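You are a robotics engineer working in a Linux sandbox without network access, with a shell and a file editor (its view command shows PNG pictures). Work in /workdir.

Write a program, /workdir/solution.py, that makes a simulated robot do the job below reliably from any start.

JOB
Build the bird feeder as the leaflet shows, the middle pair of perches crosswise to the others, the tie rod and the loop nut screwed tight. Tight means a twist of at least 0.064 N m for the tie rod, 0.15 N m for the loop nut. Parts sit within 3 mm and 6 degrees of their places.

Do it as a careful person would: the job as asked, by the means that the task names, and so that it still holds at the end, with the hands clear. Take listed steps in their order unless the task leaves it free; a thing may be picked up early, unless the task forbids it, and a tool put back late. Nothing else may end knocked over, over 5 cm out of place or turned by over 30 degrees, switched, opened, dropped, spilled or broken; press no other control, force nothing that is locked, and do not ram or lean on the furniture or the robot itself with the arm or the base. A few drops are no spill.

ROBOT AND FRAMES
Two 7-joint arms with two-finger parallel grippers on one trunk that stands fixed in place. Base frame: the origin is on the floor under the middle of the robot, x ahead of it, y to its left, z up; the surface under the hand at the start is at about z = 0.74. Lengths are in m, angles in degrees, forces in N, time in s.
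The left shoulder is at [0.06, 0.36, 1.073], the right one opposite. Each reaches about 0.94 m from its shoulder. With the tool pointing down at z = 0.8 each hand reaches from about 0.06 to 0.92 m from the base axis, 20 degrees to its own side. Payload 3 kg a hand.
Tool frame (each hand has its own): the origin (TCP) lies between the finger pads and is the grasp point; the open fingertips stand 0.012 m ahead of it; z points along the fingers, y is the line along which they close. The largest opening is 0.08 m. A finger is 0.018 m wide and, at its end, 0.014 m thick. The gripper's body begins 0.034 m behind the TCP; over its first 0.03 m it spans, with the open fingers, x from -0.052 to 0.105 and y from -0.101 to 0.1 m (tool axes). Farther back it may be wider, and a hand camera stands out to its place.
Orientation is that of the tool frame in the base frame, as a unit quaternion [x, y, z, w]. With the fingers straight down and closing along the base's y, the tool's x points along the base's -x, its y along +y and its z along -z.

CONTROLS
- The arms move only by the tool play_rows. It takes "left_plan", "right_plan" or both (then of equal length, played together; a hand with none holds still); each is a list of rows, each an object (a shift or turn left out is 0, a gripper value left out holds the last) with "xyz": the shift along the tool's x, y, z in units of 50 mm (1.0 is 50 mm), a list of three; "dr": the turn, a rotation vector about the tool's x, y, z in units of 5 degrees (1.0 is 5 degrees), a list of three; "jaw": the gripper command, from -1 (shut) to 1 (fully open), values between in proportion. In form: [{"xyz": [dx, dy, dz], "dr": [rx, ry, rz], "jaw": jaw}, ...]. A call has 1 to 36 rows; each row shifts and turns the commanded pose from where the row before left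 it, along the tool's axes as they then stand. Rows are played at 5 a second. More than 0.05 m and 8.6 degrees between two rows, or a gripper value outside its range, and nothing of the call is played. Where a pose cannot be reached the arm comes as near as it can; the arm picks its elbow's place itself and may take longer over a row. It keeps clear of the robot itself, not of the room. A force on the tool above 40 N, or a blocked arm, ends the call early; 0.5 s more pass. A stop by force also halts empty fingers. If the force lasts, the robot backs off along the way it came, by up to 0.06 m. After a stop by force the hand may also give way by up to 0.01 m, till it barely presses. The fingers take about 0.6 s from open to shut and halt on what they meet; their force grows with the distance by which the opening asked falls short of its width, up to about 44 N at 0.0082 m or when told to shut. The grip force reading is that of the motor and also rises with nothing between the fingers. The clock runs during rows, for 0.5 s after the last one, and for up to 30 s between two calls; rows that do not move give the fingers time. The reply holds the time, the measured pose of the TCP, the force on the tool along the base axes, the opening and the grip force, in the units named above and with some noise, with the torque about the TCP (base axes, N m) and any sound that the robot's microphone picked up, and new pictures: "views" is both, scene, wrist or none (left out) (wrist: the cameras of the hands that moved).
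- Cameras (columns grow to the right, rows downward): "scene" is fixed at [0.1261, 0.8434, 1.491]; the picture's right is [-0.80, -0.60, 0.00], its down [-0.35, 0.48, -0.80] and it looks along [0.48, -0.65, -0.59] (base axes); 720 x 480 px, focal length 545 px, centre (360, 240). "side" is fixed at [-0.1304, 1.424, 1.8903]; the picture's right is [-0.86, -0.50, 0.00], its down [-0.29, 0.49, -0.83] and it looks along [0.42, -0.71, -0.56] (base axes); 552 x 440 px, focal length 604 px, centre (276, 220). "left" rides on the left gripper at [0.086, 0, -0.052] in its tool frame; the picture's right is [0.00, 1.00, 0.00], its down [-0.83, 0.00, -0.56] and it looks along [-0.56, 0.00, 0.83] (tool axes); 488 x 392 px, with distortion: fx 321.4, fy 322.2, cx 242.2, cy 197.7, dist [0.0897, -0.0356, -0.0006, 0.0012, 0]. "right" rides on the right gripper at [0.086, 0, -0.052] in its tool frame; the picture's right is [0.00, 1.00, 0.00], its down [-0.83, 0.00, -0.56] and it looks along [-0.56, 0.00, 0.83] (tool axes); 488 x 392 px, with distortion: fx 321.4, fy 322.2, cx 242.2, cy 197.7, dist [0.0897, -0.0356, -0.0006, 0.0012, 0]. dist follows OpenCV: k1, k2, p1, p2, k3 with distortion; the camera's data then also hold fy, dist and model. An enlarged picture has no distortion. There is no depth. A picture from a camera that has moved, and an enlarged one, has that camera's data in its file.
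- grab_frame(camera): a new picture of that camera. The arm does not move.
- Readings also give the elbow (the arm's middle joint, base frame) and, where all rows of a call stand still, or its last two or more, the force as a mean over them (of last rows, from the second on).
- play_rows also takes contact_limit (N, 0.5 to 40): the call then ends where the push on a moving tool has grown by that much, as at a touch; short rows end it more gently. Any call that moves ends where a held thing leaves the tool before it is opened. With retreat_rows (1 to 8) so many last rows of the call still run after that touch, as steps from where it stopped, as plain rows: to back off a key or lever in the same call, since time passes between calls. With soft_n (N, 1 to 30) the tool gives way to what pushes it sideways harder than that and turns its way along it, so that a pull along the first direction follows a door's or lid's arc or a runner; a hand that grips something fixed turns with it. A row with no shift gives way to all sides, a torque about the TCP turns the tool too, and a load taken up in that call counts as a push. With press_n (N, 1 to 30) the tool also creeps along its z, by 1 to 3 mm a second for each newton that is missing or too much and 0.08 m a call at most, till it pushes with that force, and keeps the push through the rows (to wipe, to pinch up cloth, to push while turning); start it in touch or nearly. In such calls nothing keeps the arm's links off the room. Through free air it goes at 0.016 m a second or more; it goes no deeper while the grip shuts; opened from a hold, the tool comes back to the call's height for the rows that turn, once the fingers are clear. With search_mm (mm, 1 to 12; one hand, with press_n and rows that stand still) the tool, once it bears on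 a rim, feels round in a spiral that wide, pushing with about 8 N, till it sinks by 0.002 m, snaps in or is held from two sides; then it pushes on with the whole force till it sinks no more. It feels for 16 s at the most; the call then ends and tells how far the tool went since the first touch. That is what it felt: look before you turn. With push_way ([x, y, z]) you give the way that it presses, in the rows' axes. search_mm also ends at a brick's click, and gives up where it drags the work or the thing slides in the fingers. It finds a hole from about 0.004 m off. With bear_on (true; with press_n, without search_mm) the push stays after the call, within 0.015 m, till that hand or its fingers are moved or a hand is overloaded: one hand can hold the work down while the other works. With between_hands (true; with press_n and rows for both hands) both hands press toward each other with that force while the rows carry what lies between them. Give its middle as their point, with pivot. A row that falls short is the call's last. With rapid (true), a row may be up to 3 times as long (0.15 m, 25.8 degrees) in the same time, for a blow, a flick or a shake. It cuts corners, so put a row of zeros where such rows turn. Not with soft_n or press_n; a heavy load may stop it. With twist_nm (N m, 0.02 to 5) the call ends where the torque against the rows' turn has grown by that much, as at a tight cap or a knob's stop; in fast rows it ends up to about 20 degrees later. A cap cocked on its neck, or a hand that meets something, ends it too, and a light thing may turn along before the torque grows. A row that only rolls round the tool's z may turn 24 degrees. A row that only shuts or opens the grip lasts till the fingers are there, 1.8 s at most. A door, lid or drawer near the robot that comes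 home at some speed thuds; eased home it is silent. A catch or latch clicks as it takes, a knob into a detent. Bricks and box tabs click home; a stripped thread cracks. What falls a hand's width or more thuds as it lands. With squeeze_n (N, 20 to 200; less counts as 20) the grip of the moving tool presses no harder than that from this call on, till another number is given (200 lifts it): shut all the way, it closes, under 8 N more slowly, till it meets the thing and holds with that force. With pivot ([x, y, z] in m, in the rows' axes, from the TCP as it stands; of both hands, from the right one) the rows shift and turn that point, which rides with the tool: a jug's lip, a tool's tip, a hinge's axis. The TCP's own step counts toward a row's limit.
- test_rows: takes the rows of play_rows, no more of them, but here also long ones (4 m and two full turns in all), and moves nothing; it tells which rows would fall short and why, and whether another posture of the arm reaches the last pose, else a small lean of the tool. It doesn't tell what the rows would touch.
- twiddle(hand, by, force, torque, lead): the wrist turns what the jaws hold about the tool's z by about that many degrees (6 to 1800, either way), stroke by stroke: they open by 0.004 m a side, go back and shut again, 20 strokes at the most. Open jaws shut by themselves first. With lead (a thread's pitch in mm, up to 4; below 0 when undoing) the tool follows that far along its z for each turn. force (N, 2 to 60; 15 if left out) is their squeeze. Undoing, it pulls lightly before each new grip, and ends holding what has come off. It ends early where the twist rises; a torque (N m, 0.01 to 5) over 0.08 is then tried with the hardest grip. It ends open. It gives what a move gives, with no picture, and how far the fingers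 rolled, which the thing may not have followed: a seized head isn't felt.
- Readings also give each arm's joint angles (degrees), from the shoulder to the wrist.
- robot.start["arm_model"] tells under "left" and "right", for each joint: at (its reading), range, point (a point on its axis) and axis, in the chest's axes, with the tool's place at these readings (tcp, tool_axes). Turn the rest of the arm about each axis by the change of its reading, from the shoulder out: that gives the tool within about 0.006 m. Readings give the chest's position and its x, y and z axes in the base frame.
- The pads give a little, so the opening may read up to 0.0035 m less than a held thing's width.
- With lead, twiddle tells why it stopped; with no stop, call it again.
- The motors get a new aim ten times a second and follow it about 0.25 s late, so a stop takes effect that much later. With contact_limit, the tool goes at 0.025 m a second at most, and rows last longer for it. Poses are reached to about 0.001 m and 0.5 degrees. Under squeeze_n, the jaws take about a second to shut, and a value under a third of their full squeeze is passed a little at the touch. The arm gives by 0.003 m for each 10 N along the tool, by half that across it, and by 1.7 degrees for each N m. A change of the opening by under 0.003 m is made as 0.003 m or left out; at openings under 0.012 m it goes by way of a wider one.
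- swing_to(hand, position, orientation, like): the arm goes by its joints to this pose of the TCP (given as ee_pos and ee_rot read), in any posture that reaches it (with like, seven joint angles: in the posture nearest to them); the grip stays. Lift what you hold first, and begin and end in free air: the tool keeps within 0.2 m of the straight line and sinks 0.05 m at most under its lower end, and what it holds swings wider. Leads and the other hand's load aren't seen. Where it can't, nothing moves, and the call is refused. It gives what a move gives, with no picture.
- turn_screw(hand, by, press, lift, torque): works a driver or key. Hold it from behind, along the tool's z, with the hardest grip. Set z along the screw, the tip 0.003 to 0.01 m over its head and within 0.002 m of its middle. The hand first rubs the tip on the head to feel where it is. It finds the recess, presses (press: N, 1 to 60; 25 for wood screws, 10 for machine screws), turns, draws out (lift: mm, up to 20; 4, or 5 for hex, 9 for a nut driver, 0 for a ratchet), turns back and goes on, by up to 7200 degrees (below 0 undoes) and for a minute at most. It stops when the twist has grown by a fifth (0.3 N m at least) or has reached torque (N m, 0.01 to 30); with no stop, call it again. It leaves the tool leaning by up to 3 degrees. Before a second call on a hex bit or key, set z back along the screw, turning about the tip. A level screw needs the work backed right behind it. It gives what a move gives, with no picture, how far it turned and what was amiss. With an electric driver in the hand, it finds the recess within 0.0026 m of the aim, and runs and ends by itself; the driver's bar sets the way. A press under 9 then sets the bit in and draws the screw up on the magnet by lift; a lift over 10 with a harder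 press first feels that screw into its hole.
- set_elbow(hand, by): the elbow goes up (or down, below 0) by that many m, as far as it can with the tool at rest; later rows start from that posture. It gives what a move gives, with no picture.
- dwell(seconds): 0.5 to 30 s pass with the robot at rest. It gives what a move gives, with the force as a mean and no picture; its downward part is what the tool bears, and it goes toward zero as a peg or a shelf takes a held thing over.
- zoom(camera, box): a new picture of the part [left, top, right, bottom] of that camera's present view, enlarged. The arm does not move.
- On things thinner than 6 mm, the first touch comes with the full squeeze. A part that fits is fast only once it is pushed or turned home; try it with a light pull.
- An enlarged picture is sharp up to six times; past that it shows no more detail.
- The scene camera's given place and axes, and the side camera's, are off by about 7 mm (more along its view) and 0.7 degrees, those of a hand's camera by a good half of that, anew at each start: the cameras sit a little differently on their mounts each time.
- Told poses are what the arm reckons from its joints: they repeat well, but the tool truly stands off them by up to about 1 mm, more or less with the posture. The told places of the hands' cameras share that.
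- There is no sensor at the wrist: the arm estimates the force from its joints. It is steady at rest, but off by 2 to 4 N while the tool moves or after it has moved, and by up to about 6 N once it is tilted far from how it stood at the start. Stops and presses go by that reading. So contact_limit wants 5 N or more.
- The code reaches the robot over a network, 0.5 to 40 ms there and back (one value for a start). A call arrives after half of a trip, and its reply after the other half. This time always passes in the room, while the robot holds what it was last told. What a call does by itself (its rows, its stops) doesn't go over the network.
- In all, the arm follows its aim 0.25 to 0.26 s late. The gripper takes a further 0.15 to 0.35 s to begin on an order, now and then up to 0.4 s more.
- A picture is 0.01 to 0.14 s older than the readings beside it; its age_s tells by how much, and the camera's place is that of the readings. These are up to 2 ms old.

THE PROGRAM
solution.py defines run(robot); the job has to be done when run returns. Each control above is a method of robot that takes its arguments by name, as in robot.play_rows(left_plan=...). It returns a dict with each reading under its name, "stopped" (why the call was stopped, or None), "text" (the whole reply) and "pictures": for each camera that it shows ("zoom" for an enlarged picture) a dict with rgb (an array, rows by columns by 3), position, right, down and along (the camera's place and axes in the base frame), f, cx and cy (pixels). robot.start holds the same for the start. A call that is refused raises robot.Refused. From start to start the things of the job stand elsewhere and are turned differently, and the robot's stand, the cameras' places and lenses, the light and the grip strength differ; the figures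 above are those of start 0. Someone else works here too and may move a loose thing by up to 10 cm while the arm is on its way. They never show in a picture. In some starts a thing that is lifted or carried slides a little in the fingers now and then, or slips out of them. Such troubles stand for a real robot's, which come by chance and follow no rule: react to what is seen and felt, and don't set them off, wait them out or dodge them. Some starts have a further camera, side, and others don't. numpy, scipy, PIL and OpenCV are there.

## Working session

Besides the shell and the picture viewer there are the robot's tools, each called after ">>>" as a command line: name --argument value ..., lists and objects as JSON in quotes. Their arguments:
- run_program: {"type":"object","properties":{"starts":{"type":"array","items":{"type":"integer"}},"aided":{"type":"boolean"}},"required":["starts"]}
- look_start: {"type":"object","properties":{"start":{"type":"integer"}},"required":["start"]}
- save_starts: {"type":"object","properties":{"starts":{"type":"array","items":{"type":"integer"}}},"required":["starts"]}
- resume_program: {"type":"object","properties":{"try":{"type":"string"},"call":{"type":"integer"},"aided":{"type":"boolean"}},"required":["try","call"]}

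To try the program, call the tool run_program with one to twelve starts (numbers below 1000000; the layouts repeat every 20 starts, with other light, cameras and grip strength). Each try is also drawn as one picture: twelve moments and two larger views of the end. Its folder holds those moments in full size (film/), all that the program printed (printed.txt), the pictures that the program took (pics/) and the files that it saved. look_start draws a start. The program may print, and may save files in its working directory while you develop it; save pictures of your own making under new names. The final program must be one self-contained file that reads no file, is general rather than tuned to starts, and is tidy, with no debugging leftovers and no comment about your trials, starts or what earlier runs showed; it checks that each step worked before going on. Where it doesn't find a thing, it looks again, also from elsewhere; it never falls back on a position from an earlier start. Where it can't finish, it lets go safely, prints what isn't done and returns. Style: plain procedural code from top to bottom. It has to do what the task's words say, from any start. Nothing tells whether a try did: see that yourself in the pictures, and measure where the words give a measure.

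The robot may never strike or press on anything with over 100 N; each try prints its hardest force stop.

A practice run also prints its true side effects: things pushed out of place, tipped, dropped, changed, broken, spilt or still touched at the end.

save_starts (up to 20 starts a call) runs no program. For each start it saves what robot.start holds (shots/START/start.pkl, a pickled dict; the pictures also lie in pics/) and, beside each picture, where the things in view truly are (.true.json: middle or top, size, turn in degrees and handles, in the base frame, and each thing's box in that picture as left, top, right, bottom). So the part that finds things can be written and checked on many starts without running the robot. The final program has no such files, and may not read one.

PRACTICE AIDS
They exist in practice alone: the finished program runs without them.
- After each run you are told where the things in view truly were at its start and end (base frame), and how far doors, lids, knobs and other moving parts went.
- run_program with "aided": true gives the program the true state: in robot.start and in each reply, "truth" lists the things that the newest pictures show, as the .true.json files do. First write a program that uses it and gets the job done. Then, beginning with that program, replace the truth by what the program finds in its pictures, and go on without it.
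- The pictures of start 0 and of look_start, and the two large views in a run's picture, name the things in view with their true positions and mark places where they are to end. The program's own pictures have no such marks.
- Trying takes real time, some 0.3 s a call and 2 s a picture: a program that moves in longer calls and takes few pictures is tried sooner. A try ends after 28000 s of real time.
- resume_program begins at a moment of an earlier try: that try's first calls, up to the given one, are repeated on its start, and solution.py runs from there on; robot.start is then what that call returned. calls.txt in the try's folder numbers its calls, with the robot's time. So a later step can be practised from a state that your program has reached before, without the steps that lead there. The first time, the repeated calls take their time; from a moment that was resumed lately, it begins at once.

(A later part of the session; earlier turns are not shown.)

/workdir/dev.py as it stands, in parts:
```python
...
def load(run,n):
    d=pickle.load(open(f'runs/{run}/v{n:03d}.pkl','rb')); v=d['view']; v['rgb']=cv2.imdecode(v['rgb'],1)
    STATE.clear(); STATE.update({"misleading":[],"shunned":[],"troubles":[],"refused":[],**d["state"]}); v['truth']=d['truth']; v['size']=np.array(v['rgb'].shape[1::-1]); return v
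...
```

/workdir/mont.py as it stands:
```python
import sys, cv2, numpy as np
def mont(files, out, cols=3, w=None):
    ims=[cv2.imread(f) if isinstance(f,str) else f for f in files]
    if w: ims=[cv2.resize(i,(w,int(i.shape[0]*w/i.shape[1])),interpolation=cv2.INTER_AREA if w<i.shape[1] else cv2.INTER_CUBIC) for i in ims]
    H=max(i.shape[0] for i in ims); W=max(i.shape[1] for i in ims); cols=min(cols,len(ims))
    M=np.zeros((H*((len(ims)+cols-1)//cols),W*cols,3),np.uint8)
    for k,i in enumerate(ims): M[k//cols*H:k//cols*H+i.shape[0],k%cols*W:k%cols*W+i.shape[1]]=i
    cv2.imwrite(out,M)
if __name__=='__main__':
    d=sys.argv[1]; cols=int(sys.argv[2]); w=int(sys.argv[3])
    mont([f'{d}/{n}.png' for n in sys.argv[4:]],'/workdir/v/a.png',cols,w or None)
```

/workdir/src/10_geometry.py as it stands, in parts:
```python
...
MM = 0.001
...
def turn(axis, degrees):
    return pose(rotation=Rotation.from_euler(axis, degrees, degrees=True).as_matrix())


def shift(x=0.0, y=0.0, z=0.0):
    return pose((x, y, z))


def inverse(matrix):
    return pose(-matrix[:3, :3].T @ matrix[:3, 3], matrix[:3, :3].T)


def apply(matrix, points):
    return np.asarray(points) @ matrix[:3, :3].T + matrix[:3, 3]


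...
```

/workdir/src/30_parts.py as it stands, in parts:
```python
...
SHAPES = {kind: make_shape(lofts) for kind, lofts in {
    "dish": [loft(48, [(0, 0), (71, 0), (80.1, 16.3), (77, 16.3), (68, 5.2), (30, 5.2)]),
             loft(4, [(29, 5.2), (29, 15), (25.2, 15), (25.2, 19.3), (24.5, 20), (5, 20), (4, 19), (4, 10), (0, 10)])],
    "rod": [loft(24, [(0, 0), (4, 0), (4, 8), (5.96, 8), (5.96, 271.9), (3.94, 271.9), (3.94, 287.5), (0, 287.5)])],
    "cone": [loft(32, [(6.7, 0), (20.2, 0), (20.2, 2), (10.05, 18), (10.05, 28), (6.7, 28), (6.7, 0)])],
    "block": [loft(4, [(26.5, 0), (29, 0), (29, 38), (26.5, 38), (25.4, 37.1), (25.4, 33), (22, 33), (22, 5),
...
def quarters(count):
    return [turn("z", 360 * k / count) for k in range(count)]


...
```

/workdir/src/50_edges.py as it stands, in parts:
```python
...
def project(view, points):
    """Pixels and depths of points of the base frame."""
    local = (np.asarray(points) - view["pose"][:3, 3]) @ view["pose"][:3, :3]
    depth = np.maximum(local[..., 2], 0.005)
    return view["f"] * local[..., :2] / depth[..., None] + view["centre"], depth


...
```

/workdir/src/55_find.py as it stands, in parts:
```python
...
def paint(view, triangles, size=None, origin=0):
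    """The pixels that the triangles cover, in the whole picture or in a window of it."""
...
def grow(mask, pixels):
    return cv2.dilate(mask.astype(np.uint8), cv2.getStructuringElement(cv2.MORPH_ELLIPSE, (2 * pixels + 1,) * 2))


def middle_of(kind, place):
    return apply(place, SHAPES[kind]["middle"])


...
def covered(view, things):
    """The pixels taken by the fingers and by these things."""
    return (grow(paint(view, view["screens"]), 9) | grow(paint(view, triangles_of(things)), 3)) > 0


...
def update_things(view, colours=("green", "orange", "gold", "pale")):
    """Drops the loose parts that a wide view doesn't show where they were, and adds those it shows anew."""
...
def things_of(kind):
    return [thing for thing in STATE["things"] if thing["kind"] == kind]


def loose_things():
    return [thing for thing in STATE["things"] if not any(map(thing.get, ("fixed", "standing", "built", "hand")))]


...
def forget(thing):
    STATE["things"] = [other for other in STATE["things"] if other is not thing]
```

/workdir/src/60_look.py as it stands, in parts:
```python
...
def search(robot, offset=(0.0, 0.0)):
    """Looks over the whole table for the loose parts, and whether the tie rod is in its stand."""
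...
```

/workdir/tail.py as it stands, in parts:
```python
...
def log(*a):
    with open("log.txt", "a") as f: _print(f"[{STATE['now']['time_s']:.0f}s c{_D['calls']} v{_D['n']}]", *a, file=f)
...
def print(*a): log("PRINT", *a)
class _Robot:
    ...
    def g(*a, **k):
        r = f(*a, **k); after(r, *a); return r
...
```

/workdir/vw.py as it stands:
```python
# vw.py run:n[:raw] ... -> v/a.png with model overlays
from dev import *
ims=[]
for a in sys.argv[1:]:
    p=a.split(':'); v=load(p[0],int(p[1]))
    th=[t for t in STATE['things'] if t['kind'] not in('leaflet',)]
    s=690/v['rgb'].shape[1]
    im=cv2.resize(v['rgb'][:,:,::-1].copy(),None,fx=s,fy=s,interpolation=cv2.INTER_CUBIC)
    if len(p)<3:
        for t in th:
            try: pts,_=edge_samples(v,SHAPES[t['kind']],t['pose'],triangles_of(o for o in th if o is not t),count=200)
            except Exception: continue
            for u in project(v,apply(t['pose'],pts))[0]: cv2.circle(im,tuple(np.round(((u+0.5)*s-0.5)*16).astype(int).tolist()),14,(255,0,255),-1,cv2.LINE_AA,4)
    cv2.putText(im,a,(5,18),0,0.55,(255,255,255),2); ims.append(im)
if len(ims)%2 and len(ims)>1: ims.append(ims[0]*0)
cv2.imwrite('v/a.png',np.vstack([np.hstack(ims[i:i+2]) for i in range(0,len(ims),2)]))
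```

```bash
cd /workdir && python3 vw.py 028_start38:182:raw 028_start38:183 028_start38:184 028_start38:185:raw; cat src/55_find.py | sed -n 1,215p
```

```text
# ---------------------------------------------------------------- finding things by their colour and outline

def trend(brightness, tint):
    """The usual tint at each brightness, as a curve."""
    terms = np.vander(brightness / 100, 3, increasing=True)
    factors = np.array([np.median(tint), 0, 0])
    for _ in range(6):
        weighted = terms.T / (1 + ((tint - terms @ factors) / 4) ** 2)
        factors = np.linalg.solve(weighted @ terms + np.diag([0, 0.002, 0.002]) * weighted[0].sum(), weighted @ tint)
    levels = np.linspace(*np.percentile(brightness, [1, 99]), 12)
    return levels, np.vander(levels / 100, 3, increasing=True) @ factors


def colour_masks(view):
    """The pixels that are greener, more golden, more orange, paler or much darker than the table's wood."""
    if "masks" not in view:
        red, green, blue = cv2.GaussianBlur(view["rgb"].astype(np.float32), (0, 0), 0.7).transpose(2, 0, 1)
        tints, richness = (red - green, green - blue), (green - blue) / (green + 20)
        wood = (tints[0] > 3) & (tints[0] < 1.6 * tints[1]) & (richness > 0.12) & (richness < 0.6)
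        key = ("wood", view["hand"])
        if key not in STATE or wood.mean() > 0.45:
            wood &= np.abs(richness / np.percentile(richness[wood], 60) - 1) < 0.35
            STATE[key] = [trend(green[wood][::7], tint[wood][::7]) for tint in tints], np.median(green[wood])
        curves, level = STATE[key]
        redness, yellowness = ((tint - np.interp(green, *curve)) / level for tint, curve in zip(tints, curves))
        greenish = (redness < -0.1) & (red < 0.87 * green)
        view["masks"] = {"green": greenish, "gold": (yellowness > 0.15) & (yellowness > redness) & ~greenish,
                         "orange": (redness > 0.15) & (redness > yellowness),
                         "pale": (yellowness < -0.09) & ~greenish & (green > 0.55 * level),
                         "dark": (green < 0.35 * level) & ~greenish}
    return view["masks"]


def paint(view, triangles, size=None, origin=0):
    """The pixels that the triangles cover, in the whole picture or in a window of it."""
    canvas = np.zeros(view["rgb"].shape[:2] if size is None else size[::-1], np.uint8)
    pixels, depth = project(view, triangles)
    side, other = pixels[:, 1] - pixels[:, 0], pixels[:, 2] - pixels[:, 0]
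    facing = (side[:, 0] * other[:, 1] < side[:, 1] * other[:, 0]) & (depth.min(1) > 0.005)
    for corners in np.clip((pixels[facing] - origin) * 16, -2e5, 2e5).astype(np.int32):
        cv2.fillConvexPoly(canvas, corners, 1, cv2.LINE_8, 4)
    return canvas


def grow(mask, pixels):
    return cv2.dilate(mask.astype(np.uint8), cv2.getStructuringElement(cv2.MORPH_ELLIPSE, (2 * pixels + 1,) * 2))


def middle_of(kind, place):
    return apply(place, SHAPES[kind]["middle"])


def triangles_of(things):
    return np.concatenate([NOTHING] + [apply(t["pose"], SHAPES[t["kind"]]["triangles"]) for t in things])


def covered(view, things):
    """The pixels taken by the fingers and by these things."""
    return (grow(paint(view, view["screens"]), 9) | grow(paint(view, triangles_of(things)), 3)) > 0


def read_mask(view, mask, points):
    """The mask's values where points show, and whether they show."""
    pixels = project(view, points)[0]
    shown = inside(view, pixels)
    pixels = np.where(shown[..., None], pixels + 0.5, 0).astype(int)
    return mask[pixels[..., 1], pixels[..., 0]] & shown, shown


def share_in_view(view, kind, place, unknown):
    return read_mask(view, ~unknown, apply(place, SHAPES[kind]["cloud"][::3]))[0].mean()


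def match_outline(view, kind, place, unknown, reach):
    """Slides a part's outline over its colour by up to reach pixels; gives the best overlap (0 to 1) and pose."""
    masks = colour_masks(view)
    pixels = project(view, apply(place, SHAPES[kind]["corners"]))[0]
    rim = int(np.clip(np.ptp(pixels, axis=0).max() / 14, 2, 8))
    origin = np.floor(np.maximum(pixels.min(0), -300)).astype(int) - rim
    size = np.ceil(np.minimum(pixels.max(0), 800)).astype(int) + rim + 1 - origin
    if size.min() < 3:
        return 0.0, place
    body = paint(view, apply(place, SHAPES[kind]["triangles"]), size, origin)
    around = grow(body, rim) - grow(body, 1)
    known = ~(unknown | masks["dark"]) if COLOURS[kind] == "green" else ~unknown
    window = np.float32([[1, 0, reach - origin[0]], [0, 1, reach - origin[1]]])
    seen, known = (cv2.warpAffine(image.view(np.uint8), window, tuple(map(int, size + 2 * reach)))
                   for image in (masks[COLOURS[kind]] & known, known))
    within, shown, beside = (cv2.matchTemplate(image, template, cv2.TM_CCORR)
                             for image, template in ((seen, body), (known, body), (seen, around)))
    score = within / (shown + 0.25 * (int(body.sum()) - shown) + 1.5 * beside + 1)
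    row, column = np.unravel_index(score.argmax(), score.shape)
    middle = middle_of(kind, place)
    moved = point_at(view, project(view, middle)[0] + (column - reach, row - reach), middle[2])
    return float(score.max()), shift(*(moved - middle)) @ place


def over_rack(points, margin):
    """Which points lie over the rack's base, widened by a margin."""
    middles = [apply(inverse(rack["pose"]), points)[..., :2] - (0.113, 0.01) for rack in things_of("rack")]
    return np.any([np.all(np.abs(middle) < np.add((0.135, 0.03), margin), -1) for middle in middles], 0)


def rests_at(kind, point):
    """The ways in which a part can lie near a point: on the table, in the dish, on the rack or against it."""
    if kind == "rod":
        return RESTS[kind] + ASKEW[kind]
    if any(np.linalg.norm(dish["pose"][:2, 3] - point[:2]) < 0.07 for dish in things_of("dish") if dish.get("built")):
        return [shift(z=5.2 * MM) @ rest for rest in RESTS[kind]] + ASKEW.get(kind, [])
    if over_rack(point, 0.035):
        return RESTS[kind] + [shift(z=22 * MM) @ rest for rest in RESTS[kind]] + ASKEW.get(kind, [])
    return RESTS[kind]


def is_possible(kind, place):
    """Whether a part at a pose lies on the table and not inside the rack."""
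    cloud = apply(place, SHAPES[kind]["cloud"])
    return over_table(place[:3, 3]) and np.mean(over_rack(cloud, -0.002) & (cloud[:, 2] < TABLE + 0.019)) < 0.25


def propose(view, kind, pixel, unknown, reach):
    """Likely poses of a part that shows near a pixel, as (overlap, pose): two for each way in which it can lie."""
    proposals = []
    for rest in rests_at(kind, point_at(view, pixel, TABLE + 0.015)):
        span = 360 // min(len(SYMMETRIES[kind]), 4) if abs(rest[2, 2]) > 0.999 else 360
        matches = []
        for yaw in range(0, 1 if kind == "cone" and span < 360 else span, 4 if kind == "rod" else 12):
            place = turn("z", yaw) @ rest
            middle = middle_of(kind, place)
            matches.append(match_outline(view, kind, shift(*(point_at(view, pixel, middle[2]) - middle)) @ place,
                                         unknown, reach))
        peaks = [match for k, match in enumerate(matches)
                 if match[0] >= max(matches[k - 1][0], matches[(k + 1) % len(matches)][0])]
        proposals += [match_outline(view, kind, place, unknown, reach // 2 + 1)
                      for _, place in sorted(peaks, key=lambda match: -match[0])[:2]]
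    return proposals


def in_rack(kind, point):
    """The pose of a perch in the rack's hole nearest to a point, if there is one near."""
    places = [rack["pose"] @ shift((48 + 36 * k) * MM, 0, 22 * MM) @ turn("z", 90) @ turn("y", 2)
              for rack in things_of("rack") for k in range(6) if kind == "perch"]
    return [place for place in places if np.linalg.norm(middle_of(kind, place) - point) < 0.02]


def over_table(point):
    return 0.17 < point[0] < STATE["wall"] and abs(point[1]) < 0.8


def fit_on_table(view, kind, guess):
    return fit_edges([view], SHAPES[kind], guess, (0.006, 0.006, 0.001, 0.5, 0.5, 8), 0.004)


def explain_patch(view, colour, pixel, extent, unknown):
    """The part that best explains a coloured patch that is extent pixels long, with its score."""
    length = extent * project(view, point_at(view, pixel, TABLE))[1] / view["f"]
    proposals = []
    for kind in filter(is_wanted, NUMBERS):
        if COLOURS[kind] == colour and 0.8 < length / SHAPES[kind]["radius"] < 8:
            proposals += [(*match, kind) for match in propose(view, kind, pixel, unknown, int(0.4 * extent) + 2)]
            for place in in_rack(kind, point_at(view, pixel, TABLE + 0.027)):
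                overlap, place = match_outline(view, kind, place, unknown, 6)
                proposals.append((overlap + 0.2, place, kind))
    proposals = sorted((proposal for proposal in proposals if proposal[0] > 0.45 and is_possible(*proposal[:0:-1])),
                       key=lambda proposal: -proposal[0])
    best = {"score": 0.0}
    for overlap, place, kind in proposals[:6]:
        if share_in_view(view, kind, place, unknown) > 0.6:
            place, share = fit_on_table(view, kind, place)
            score = share * (overlap + match_outline(view, kind, place, unknown, 1)[0]) / 2
            if score > best["score"]:
                best = {"kind": kind, "pose": place, "score": score,
                        "rivals": [rival for _, rival, name in proposals if name == kind][:10]}
    return best


def screening(colour):
    """The things that a part of a colour can't be seen against."""
    return [t for t in STATE["things"] if t["kind"] != "rack" and (t["kind"] != "dish" or colour in ("green", "pale"))]


def update_things(view, colours=("green", "orange", "gold", "pale")):
    """Drops the loose parts that a wide view doesn't show where they were, and adds those it shows anew."""
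    masks = colour_masks(view)
    for thing in loose_things():
        kind, depth = thing["kind"], project(view, thing["pose"][:3, 3])[1]
        unknown = covered(view, [t for t in screening(COLOURS[kind]) if t is not thing])
        if share_in_view(view, kind, thing["pose"], unknown) > 0.6:
            overlap, place = match_outline(view, kind, thing["pose"], unknown, int(0.008 * view["f"] / depth))
            place, share = fit_on_table(view, kind, place if overlap > 0.5 else thing["pose"])
            if share * overlap < 0.25 and (share < 0.5 or overlap < 0.15):
                forget(thing)
            elif share * overlap > 0.8 * thing["score"]:
                thing.update(pose=place, score=share * overlap)
    for colour in colours:
        tried = np.zeros_like(masks[colour])
        for _ in range(16):
            unknown = covered(view, screening(colour))
            free = cv2.morphologyEx((masks[colour] & ~unknown & ~tried).view(np.uint8), cv2.MORPH_OPEN, np.ones((2, 2)))
            _, labels, stats, centres = cv2.connectedComponentsWithStats(free)
            spots = [point_at(view, centre, TABLE) for centre in np.nan_to_num(centres)]
            areas = [stats[k, 4] * (project(view, spot)[1] / view["f"]) ** 2 * (k > 0 and over_table(spot))
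                     for k, spot in enumerate(spots)]
            patch = int(np.argmax(areas))
            if areas[patch] < 0.0002:
                break
            best = explain_patch(view, colour, centres[patch], stats[patch, 2:4].max(), unknown)
            if best["score"] > 0.33:
                STATE["things"].append(best)
            else:
                tried |= labels == patch


def find_leaflet(views):
    """Finds the leaflet as a pale board with wood beyond its lower edge and its sides; the wall is just behind."""
```

View /workdir/v/a.png

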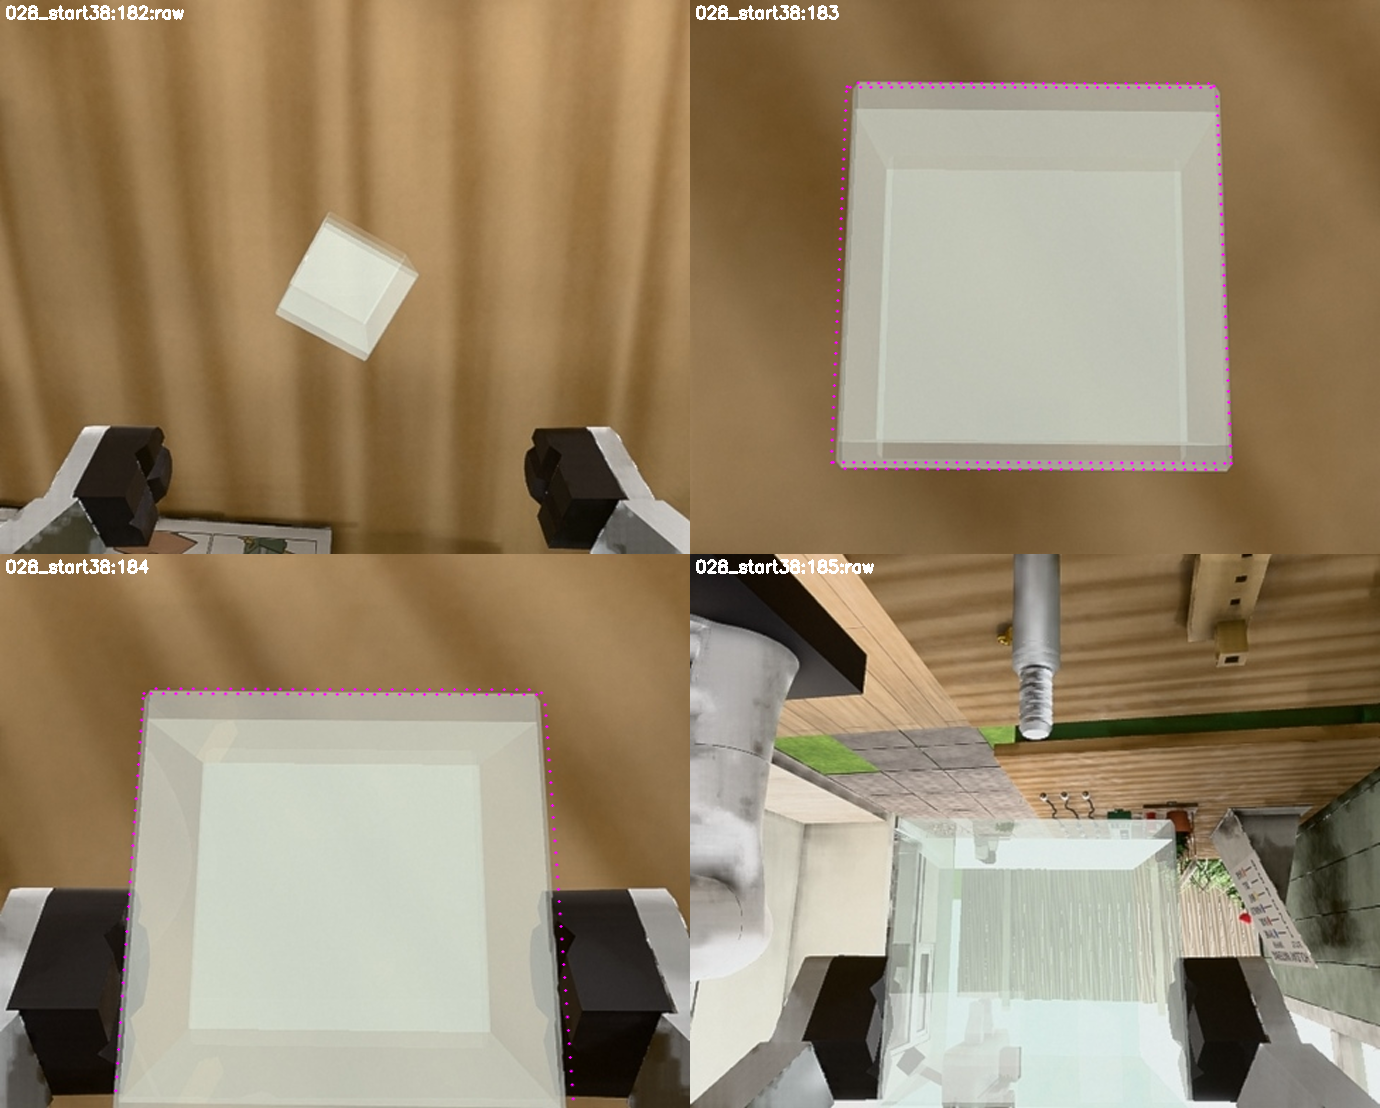

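```bash
cd /workdir && cat ed.py && grep -n "check_grip" src/*.py && sed -n 215,297p src/55_find.py && cat > t42.py <<'E'
exec(open('dev.py').read())
def tube_fits(view, place):
    middle = shift(*SHAPES["tube"]["middle"])
    wall = np.array([(23.5, -25, 0), (23.5, 25, 0), (23.5, 25, 50), (23.5, -25, 50)]) * MM
    out=[]
    for way in (np.eye(4), turn("x", 90), turn("y", 90)):
        guess = place @ middle @ way @ inverse(middle)
        layers = sum(cv2.fillConvexPoly(np.zeros(view["rgb"].shape[:2]), np.int32(project(view, apply(guess @ side, wall))[0].round()), 1) for side in quarters(4))
        out.append((guess,layers))
    within = ~grow(sum(l for g,l in out)==0,2).astype(bool) & ~covered(view, [])
    return [(np.corrcoef(l[within], view["rgb"][..., 2][within])[0,1], g) for g,l in out]
import re
for run in sys.argv[1:]:
    for line in open(f'runs/{run}/log.txt'):
        m=re.search(r' v(\d+)\]   looked tube',line)
        if not m: continue
        v=load(run,int(m.group(1)))
        pre=[t for t in things_of('tube') if not t.get('built')]
        for t in loose_things():
            if t['kind']=='tube': forget(t)
        update_things(v,('pale',))
        for t in things_of('tube'):
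            if t.get('built'): continue
            if np.linalg.norm(middle_of('tube',t['pose'])-v['pose'][:3,3])>0.3: continue
            c=[x for x in v['truth'] if x['name']=='seed tube']
            x=min(c,key=lambda x:np.linalg.norm(middle_of('tube',t['pose'])-x['centre'])) if c else {'tilt':None,'yaw':None}
            print(run,m.group(1),x['tilt'],x['yaw'],[(round(c,2),g[:3,2].round(1).tolist()) for c,g in tube_fits(v,t['pose'])])
E
python3 t42.py 028_start38 028_start35 028_start37 028_start39 025_start12 025_start13 025_start27 2>&1 | sed 's/np.float64//g'
```

```text
def sub(p,a,b):
    p='/workdir/src/'+p if not p.startswith('/') else p
    s=open(p).read(); assert a in s,(p,a); open(p,'w').write(s.replace(a,b,1))
def between_(p,a,b,new):
    p='/workdir/src/'+p; s=open(p).read(); i=s.index(a); j=s.index(b,i) if b else len(s); open(p,'w').write(s[:i]+new+s[j:])
L='60_look.py'; M='45_moves.py'; A='42_arms.py'; H='70_handle.py'; B='80_build.py'; P='30_parts.py'; F='55_find.py'; E='50_edges.py'
src/45_moves.py:42:def check_grip(hand):
src/45_moves.py:72:        check_grip(hand)
src/45_moves.py:109:    check_grip(hand)
src/80_build.py:350:    check_grip(hand)
    """Finds the leaflet as a pale board with wood beyond its lower edge and its sides; the wall is just behind."""
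    yaws, spots = range(-32, 33, 4), [(x, y, TABLE) for x in np.arange(0.5, 1.0, 0.012) for y in np.arange(-0.7, 0.7, 0.02)]
    places = np.tile(np.array([turn("z", yaw) for yaw in yaws]), (len(spots), 1, 1))
    places[:, :3, 3] = np.repeat(spots, len(yaws), axis=0)
    probes = [((0, y, 0.017), (-0.008, y, -0.006)) for y in (-0.18, -0.06, 0.06, 0.18)]
    probes += [((0, 0.195 * side, z), (0, 0.23 * side, z)) for side in (1, -1) for z in (0.025, 0.06)]
    total, count = np.zeros((2, len(probes), len(places)))
    for view in views:
        pale, free = colour_masks(view)["pale"], ~covered(view, [])
        for k, probe in enumerate(probes):
            on, off = (places[:, :3, :3] @ point + places[:, :3, 3] for point in apply(LEANING, probe))
            shown = read_mask(view, free, on)[0] & read_mask(view, free, off)[0]
            total[k] += shown & read_mask(view, pale, on)[0] & ~read_mask(view, pale, off)[0]
            count[k] += shown
    score = np.mean(total / (count + 0.5), axis=0)
    if score.max() > 0.42:
        place = fit_edges(views, SHAPES["leaflet"], places[score.argmax()], (0.01, 0.01, 0.003, 0.1, 1, 3), 0.012)[0]
        STATE["things"].append({"kind": "leaflet", "pose": place, "fixed": True, "score": score.max()})
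        STATE["wall"] = place[0, 3] + 0.25


def row_of_holes(view):
    """The best row of six dark or golden spots, spaced as the rack's holes are: its score and its middle's pose."""
    masks, green = colour_masks(view), view["rgb"][..., 1]
    spots = (masks["gold"] | (green < 0.62 * cv2.medianBlur(green, 15))) & ~covered(view, [])
    pitch = 0.002
    points = np.stack(np.meshgrid(np.arange(0.15, 1.0, pitch), np.arange(-0.8, 0.8, pitch), [TABLE + 0.025],
                                  indexing="ij"), -1)[:, :, 0]
    spot = read_mask(view, spots, points)[0].astype(np.float32)
    bare = read_mask(view, ~(spots | masks["pale"] | masks["green"] | masks["dark"]), points)[0].astype(np.float32)
    spot, bare = cv2.blur(grow(spot, 1).astype(np.float32), (3, 3)), cv2.blur(bare, (3, 3))
    best = (-1.0, None)
    for yaw in range(0, 180, 2):
        way = turn("z", yaw)[:2, 0] * 0.018 / pitch
        score = sum(np.roll(spot if k % 2 else 0.5 * bare, tuple(np.round(-k * way).astype(int)), (0, 1))
                    for k in range(-6, 7)) / 9.5
        if score.max() > best[0]:
            best = (score.max(), shift(*points.reshape(-1, 3)[score.argmax(), :2], TABLE) @ turn("z", yaw))
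    return best


def find_rack(views):
    """Finds the rack by its holes and tells its ends apart by its edges; the tie rod stands in one of them."""
    rows = sorted(((*row_of_holes(view), view) for view in views), key=lambda row: -row[0])
    fits = []
    for _, middle, view in rows[:3]:
        for yaw in (*range(-12, 13, 3), *range(168, 193, 3)):
            place = middle @ turn("z", yaw) @ shift(-0.138)
            for search in (0.045, 0.004):
                place, share = fit_edges([view], SHAPES["rack"], place, (search, search, 0.001, 0.2, 0.2, 3), search)
            fits.append((place, share * share_in_view(view, "rack", place, covered(view, [])) ** 0.5))
    place, share = max(fits, key=lambda fit: fit[1])
    if share > 0.42:
        STATE["things"].append({"kind": "rack", "pose": place, "fixed": True, "score": share})
        expect_rod_in_stand()


def expect_rod_in_stand():
    for rack in things_of("rack"):
        STATE["things"].append({"kind": "rod", "pose": rack["pose"] @ shift(z=0.004), "standing": True, "score": 0.6})


def things_of(kind):
    return [thing for thing in STATE["things"] if thing["kind"] == kind]


def loose_things():
    return [thing for thing in STATE["things"] if not any(map(thing.get, ("fixed", "standing", "built", "hand")))]


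def is_wanted(kind):
    """Whether a part of some kind may still lie about."""
    return sum(any(map(thing.get, ("standing", "built", "hand"))) for thing in things_of(kind)) < NUMBERS[kind]


def built_things():
    return [thing for thing in STATE["things"] if thing.get("built")]


def forget(thing):
    STATE["things"] = [other for other in STATE["things"] if other is not thing]


028_start38 74 0 -6.0 [((0.69), [-0.0, -0.0, 1.0]), ((-0.12), [1.0, -0.1, 0.0]), ((0.04), [0.1, 1.0, 0.0])]
028_start38 74 0 -127.0 [((0.67), [-0.0, 0.0, 1.0]), ((-0.05), [0.8, -0.6, 0.0]), ((-0.03), [0.6, 0.8, -0.0])]
028_start38 86 0 -140.0 [((0.74), [-0.0, -0.0, 1.0]), ((-0.29), [0.6, -0.8, -0.0]), ((0.04), [0.8, 0.6, 0.0])]
028_start38 142 0 -127.0 [((0.66), [-0.0, 0.0, 1.0]), ((0.02), [0.8, -0.6, 0.0]), ((-0.16), [0.6, 0.8, 0.0])]
028_start38 182 90 -29.0 [((0.49), [0.9, -0.5, -0.0]), ((-0.57), [0.0, 0.0, -1.0]), ((0.05), [0.5, 0.9, 0.0])]
028_start38 218 90 -134.0 [((0.1), [0.7, -0.7, 0.0]), ((-0.43), [0.0, -0.0, -1.0]), ((0.4), [0.7, 0.7, 0.0])]
028_start35 99 0 -94.0 [((0.15), [-1.0, 0.1, 0.0]), ((0.69), [-0.0, -0.0, -1.0]), ((-0.31), [-0.1, -1.0, 0.0])]
028_start35 100 0 115.0 [((0.7), [-0.0, 0.0, 1.0]), ((-0.19), [0.4, -0.9, 0.0]), ((0.09), [0.9, 0.4, 0.0])]
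028_start35 138 0 -94.0 [((0.74), [-0.0, -0.0, 1.0]), ((-0.16), [1.0, -0.1, 0.0]), ((-0.04), [0.1, 1.0, 0.0])]
028_start35 138 0 43.0 [((0.73), [-0.0, 0.0, 1.0]), ((-0.07), [0.7, -0.7, 0.0]), ((-0.17), [0.7, 0.7, 0.0])]
028_start35 178 0 -94.0 [((0.6), [-0.0, 0.0, 1.0]), ((0.26), [1.0, -0.1, 0.0]), ((-0.27), [0.1, 1.0, -0.0])]
028_start37 72 0 110.0 [((0.65), [0.0, 0.0, 1.0]), ((-0.08), [0.4, -0.9, 0.0]), ((-0.0), [0.9, 0.4, -0.0])]
028_start37 119 0 2.0 [((0.73), [0.0, 0.0, 1.0]), ((-0.43), [0.0, -1.0, 0.0]), ((0.14), [1.0, 0.0, -0.0])]
028_start37 163 0 -101.0 [((0.58), [0.0, 0.0, 1.0]), ((0.15), [1.0, -0.2, -0.0]), ((-0.21), [0.2, 1.0, -0.0])]
028_start39 66 0 -137.0 [((0.72), [-0.0, -0.0, 1.0]), ((-0.0), [0.7, -0.7, 0.0]), ((-0.2), [0.7, 0.7, 0.0])]
028_start39 106 0 -151.0 [((0.64), [-0.0, 0.0, 1.0]), ((0.02), [0.5, -0.9, 0.0]), ((-0.15), [0.9, 0.5, 0.0])]
028_start39 155 0 90.0 [((0.79), [-0.0, 0.0, 1.0]), ((0.0), [0.0, -1.0, 0.0]), ((-0.28), [1.0, 0.0, 0.0])]
025_start12 60 0 -8.0 [((0.52), [-0.0, 0.0, 1.0]), ((0.01), [1.0, -0.1, 0.0]), ((0.02), [0.1, 1.0, -0.0])]
025_start12 60 0 23.0 [((0.78), [0.0, -0.0, 1.0]), ((-0.25), [0.4, -0.9, -0.0]), ((-0.08), [0.9, 0.4, 0.0])]
025_start12 97 0 -8.0 [((0.64), [-0.0, 0.0, 1.0]), ((-0.04), [1.0, -0.1, 0.0]), ((-0.04), [0.1, 1.0, -0.0])]
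025_start12 134 0 -140.0 [((0.73), [-0.0, -0.0, 1.0]), ((-0.02), [0.6, -0.8, -0.0]), ((-0.08), [0.8, 0.6, 0.0])]
025_start27 60 0 126.0 [((0.53), [-0.0, -0.0, 1.0]), ((-0.06), [0.6, -0.8, 0.0]), ((0.05), [0.8, 0.6, 0.0])]
025_start27 60 0 -10.0 [((0.67), [-0.0, 0.0, 1.0]), ((0.17), [1.0, -0.2, 0.0]), ((-0.31), [0.2, 1.0, -0.0])]
025_start27 95 0 126.0 [((0.57), [0.0, 0.0, 1.0]), ((0.03), [0.6, -0.8, 0.0]), ((-0.05), [0.8, 0.6, -0.0])]
025_start27 139 0 -161.0 [((0.81), [-0.0, 0.0, 1.0]), ((0.09), [0.3, -0.9, 0.0]), ((-0.37), [0.9, 0.3, 0.0])]
```

```bash
cd /workdir && cat > t43.py <<'E'
src=open('t42.py').read().split('import re')[0]; exec(src)
for n in (183,184,219,220,221,222,223):
    v=load('028_start38',n)
    for t in things_of('tube'):
        if not t.get('built'): print(n,t.get('hand'),t['pose'][:3,2].round(2),[(round(float(c),2),g[:3,2].round(1).tolist()) for c,g in tube_fits(v,t['pose'])])
E
python3 t43.py; grep -A22 "c862 v218" runs/028_start38/log.txt | grep -v "  fit " | cut -c1-150 | head -30
```

```text
183 None [ 0.  1. -0.] [(nan, [0.0, 1.0, -0.0]), (nan, [0.0, -0.0, -1.0]), (nan, [-1.0, 0.0, -0.0])]
183 None [ 0.88 -0.48 -0.  ] [(0.45, [0.9, -0.5, -0.0]), (0.31, [-0.5, -0.9, -0.0]), (-0.31, [0.0, 0.0, -1.0])]
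184 None [ 0.  1. -0.] [(nan, [0.0, 1.0, -0.0]), (nan, [0.0, -0.0, -1.0]), (nan, [-1.0, 0.0, -0.0])]
184 left [ 0.87 -0.49 -0.  ] [(0.52, [0.9, -0.5, -0.0]), (0.44, [-0.5, -0.9, 0.0]), (-0.62, [-0.0, 0.0, -1.0])]
219 None [ 0.  1. -0.] [(nan, [0.0, 1.0, -0.0]), (nan, [0.0, -0.0, -1.0]), (nan, [-1.0, 0.0, -0.0])]
219 None [ 0.74 -0.67  0.01] [(nan, [0.7, -0.7, 0.0]), (nan, [0.0, -0.0, -1.0]), (nan, [0.7, 0.7, 0.0])]
220 None [ 0.  1. -0.] [(nan, [0.0, 1.0, -0.0]), (nan, [0.0, -0.0, -1.0]), (nan, [-1.0, 0.0, -0.0])]
220 None [ 0.74 -0.67  0.01] [(nan, [0.7, -0.7, 0.0]), (nan, [0.0, -0.0, -1.0]), (nan, [0.7, 0.7, 0.0])]
221 None [ 0.  1. -0.] [(nan, [0.0, 1.0, -0.0]), (nan, [0.0, -0.0, -1.0]), (nan, [-1.0, 0.0, -0.0])]
221 None [ 0.74 -0.67  0.01] [(0.42, [0.7, -0.7, 0.0]), (0.6, [-0.7, -0.7, -0.0]), (-0.31, [0.0, -0.0, -1.0])]
222 None [ 0.  1. -0.] [(nan, [0.0, 1.0, -0.0]), (nan, [0.0, -0.0, -1.0]), (nan, [-1.0, 0.0, -0.0])]
222 left [ 0.73 -0.68  0.  ] [(0.5, [0.7, -0.7, 0.0]), (0.48, [-0.7, -0.7, -0.0]), (-0.69, [0.0, 0.0, -1.0])]
223 None [ 0.  1. -0.] [(nan, [0.0, 1.0, -0.0]), (nan, [0.0, -0.0, -1.0]), (nan, [-1.0, 0.0, -0.0])]
223 left [-0.  0.  1.] [(0.07, [-0.0, 0.0, 1.0]), (0.06, [-0.6, 0.8, -0.0]), (0.17, [-0.8, -0.6, -0.0])]
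[1421s c862 v218]   looked tube [('tube', 0.9, 'err [0.2 0.6 1.7] lean 89.4/90 yaw 48.1/-134.0')]
[1426s c866 v219]   feeder err [-0.5 -0.6  0. ] lean 0.0/0 yaw -99.7/80.0
[1437s c873 v220]   feeder err [-0.5  0.1  0. ] lean 0.0/0 yaw -144.3/35.0
[1437s c873 v220]   turned 45 err [-0.5  0.1  0. ] lean 0.0/0 yaw -144.3/35.0
[1444s c876 v221]   sharpen left tube err [-0.2  0.   0.6] lean 89.7/90 yaw 10.2/-134.0
[1451s c880 v221]   grasp left tube 0.0499
[1454s c882 v222]   hold err [-0.1 -0.4  1. ] lean 89.8/90 yaw -14.8/138.0
[1459s c886 v223]   hold err [1.1 1.  0.6] lean 0.5/0 yaw -144.9/35.0
[1459s c887 v224]   rod top [0.5156 0.0697 1.0407] axis [0.5135 0.0681]
[1464s c890 v225]   hold err [0.9 1.2 0.2] lean 0.1/1 yaw -144.7/35.0
[1464s c890 v225]   support err [0.8 0.2 0.2] lean 0.0/0 yaw 35.0/35.0
[1470s c897 v225]   descend True [-0.6  0.2  0.7] [1.1, -1.3, 2.1]
numpy/lib/_function_base_impl.py:571: RuntimeWarning: Mean of empty slice.
  avg = a.mean(axis, **keepdims_kw)
numpy/_core/_methods.py:136: RuntimeWarning: invalid value encountered in divide
  ret = um.true_divide(
numpy/lib/_function_base_impl.py:3057: RuntimeWarning: Degrees of freedom <= 0 for slice
  c = cov(x, y, rowvar, dtype=dtype)
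numpy/lib/_function_base_impl.py:2914: RuntimeWarning: divide by zero encountered in divide
  c *= np.true_divide(1, fact)
numpy/lib/_function_base_impl.py:2914: RuntimeWarning: invalid value encountered in multiply
  c *= np.true_divide(1, fact)
```

```bash
cd /workdir && cat > t44.py <<'E'
exec(open('dev.py').read())
from scipy.optimize import nnls
def fits(view, place):
    middle = shift(*SHAPES["tube"]["middle"])
    wall = np.array([(23.5, -25, 0), (23.5, 25, 0), (23.5, 25, 50), (23.5, -25, 50)]) * MM
    body = paint(view, apply(place, SHAPES["tube"]["triangles"])); free=~covered(view, [])
    w=int(np.sqrt(body.sum())/10); near=(grow(body,w)>0)&free
    r,g,b=view["rgb"].astype(float).transpose(2,0,1)
    out=[]
    for way in (np.eye(4), turn("x", 90), turn("y", 90)):
        guess = place @ middle @ way @ inverse(middle)
        layers = [cv2.fillConvexPoly(np.zeros(view["rgb"].shape[:2]), np.int32(project(view, apply(guess @ side, wall))[0].round()), 1)[near] for side in quarters(4)]
        res=[]
        for y in (b[near], np.log(np.maximum(r-b,0)+8)[near]*-1+6):
            x,e=nnls(np.column_stack(layers+[np.ones(len(y))]),y); res.append(round(e/np.sqrt(len(y))/y.std(),3))
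            x,e=nnls(np.column_stack([sum(layers),np.ones(len(y))]),y); res.append(round(e/np.sqrt(len(y))/y.std(),3))
        out.append((guess[:3,2].round(1).tolist(),[float(x) for x in res]))
    return out
for n,true in ((182,61),(183,61),(184,61),(218,-44),(221,-44),(222,-44),(86,'up'),(87,'up'),(142,'up')):
    v=load('028_start38',n)
    if n in (182,218,86,142):
        for t in loose_things():
            if t['kind']=='tube': forget(t)
        update_things(v,('pale',))
    t=min([t for t in things_of('tube') if not t.get('built')],key=lambda t:np.linalg.norm(t['pose'][:3,3]-v['pose'][:3,3]))
    print(n,true)
    for f in fits(v,t['pose']): print('    ',f)
E
python3 t44.py
```

```text
182 61
     ([0.9, -0.5, -0.0], [0.264, 0.454, 0.311, 0.529])
     ([0.0, 0.0, -1.0], [0.941, 0.96, 0.933, 0.967])
     ([0.5, 0.9, 0.0], [0.263, 0.508, 0.288, 0.526])
183 61
     ([0.9, -0.5, -0.0], [0.311, 0.421, 0.279, 0.399])
     ([-0.5, -0.9, -0.0], [0.313, 0.453, 0.279, 0.426])
     ([0.0, 0.0, -1.0], [0.953, 0.957, 0.96, 0.963])
184 61
     ([0.9, -0.5, -0.0], [0.256, 0.481, 0.271, 0.512])
     ([-0.5, -0.9, 0.0], [0.249, 0.48, 0.264, 0.491])
     ([-0.0, 0.0, -1.0], [0.976, 0.979, 0.996, 0.998])
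218 -44
     ([0.7, -0.7, 0.0], [0.362, 0.529, 0.403, 0.467])
     ([0.0, -0.0, -1.0], [0.827, 0.88, 0.774, 0.83])
     ([0.7, 0.7, 0.0], [0.426, 0.569, 0.56, 0.655])
221 -44
     ([0.7, -0.7, 0.0], [0.332, 0.445, 0.324, 0.457])
     ([-0.7, -0.7, -0.0], [0.324, 0.403, 0.311, 0.387])
     ([0.0, -0.0, -1.0], [0.955, 0.957, 0.959, 0.961])
222 -44
     ([0.7, -0.7, 0.0], [0.246, 0.507, 0.271, 0.514])
     ([-0.7, -0.7, -0.0], [0.246, 0.484, 0.271, 0.514])
     ([0.0, 0.0, -1.0], [0.98, 0.98, 0.999, 0.999])
86 up
     ([-0.0, -0.0, 1.0], [0.712, 0.722, 0.647, 0.715])
     ([0.6, -0.8, -0.0], [0.788, 0.88, 0.793, 0.934])
     ([0.8, 0.6, 0.0], [0.684, 0.815, 0.598, 0.832])
87 up
     ([-0.0, -0.0, 1.0], [nan, nan, nan, nan])
     ([0.9, -0.5, -0.0], [nan, nan, nan, nan])
     ([0.5, 0.9, 0.0], [nan, nan, nan, nan])
142 up
     ([-0.0, 0.0, 1.0], [0.8, 0.814, 0.624, 0.668])
     ([0.8, -0.6, 0.0], [0.861, 0.933, 0.606, 0.821])
     ([0.6, 0.8, 0.0], [0.852, 0.929, 0.748, 0.895])/workdir/t44.py:15: RuntimeWarning: divide by zero encountered in scalar divide
  x,e=nnls(np.column_stack(layers+[np.ones(len(y))]),y); res.append(round(e/np.sqrt(len(y))/y.std(),3))
numpy/_core/_methods.py:222: RuntimeWarning: Degrees of freedom <= 0 for slice
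  ret = _var(a, axis=axis, dtype=dtype, out=out, ddof=ddof,
numpy/_core/_methods.py:180: RuntimeWarning: invalid value encountered in divide
  arrmean = um.true_divide(arrmean, div, out=arrmean,
numpy/_core/_methods.py:214: RuntimeWarning: invalid value encountered in scalar divide
  ret = ret.dtype.type(ret / rcount)
/workdir/t44.py:16: RuntimeWarning: divide by zero encountered in scalar divide
  x,e=nnls(np.column_stack([sum(layers),np.ones(len(y))]),y); res.append(round(e/np.sqrt(len(y))/y.std(),3))
```

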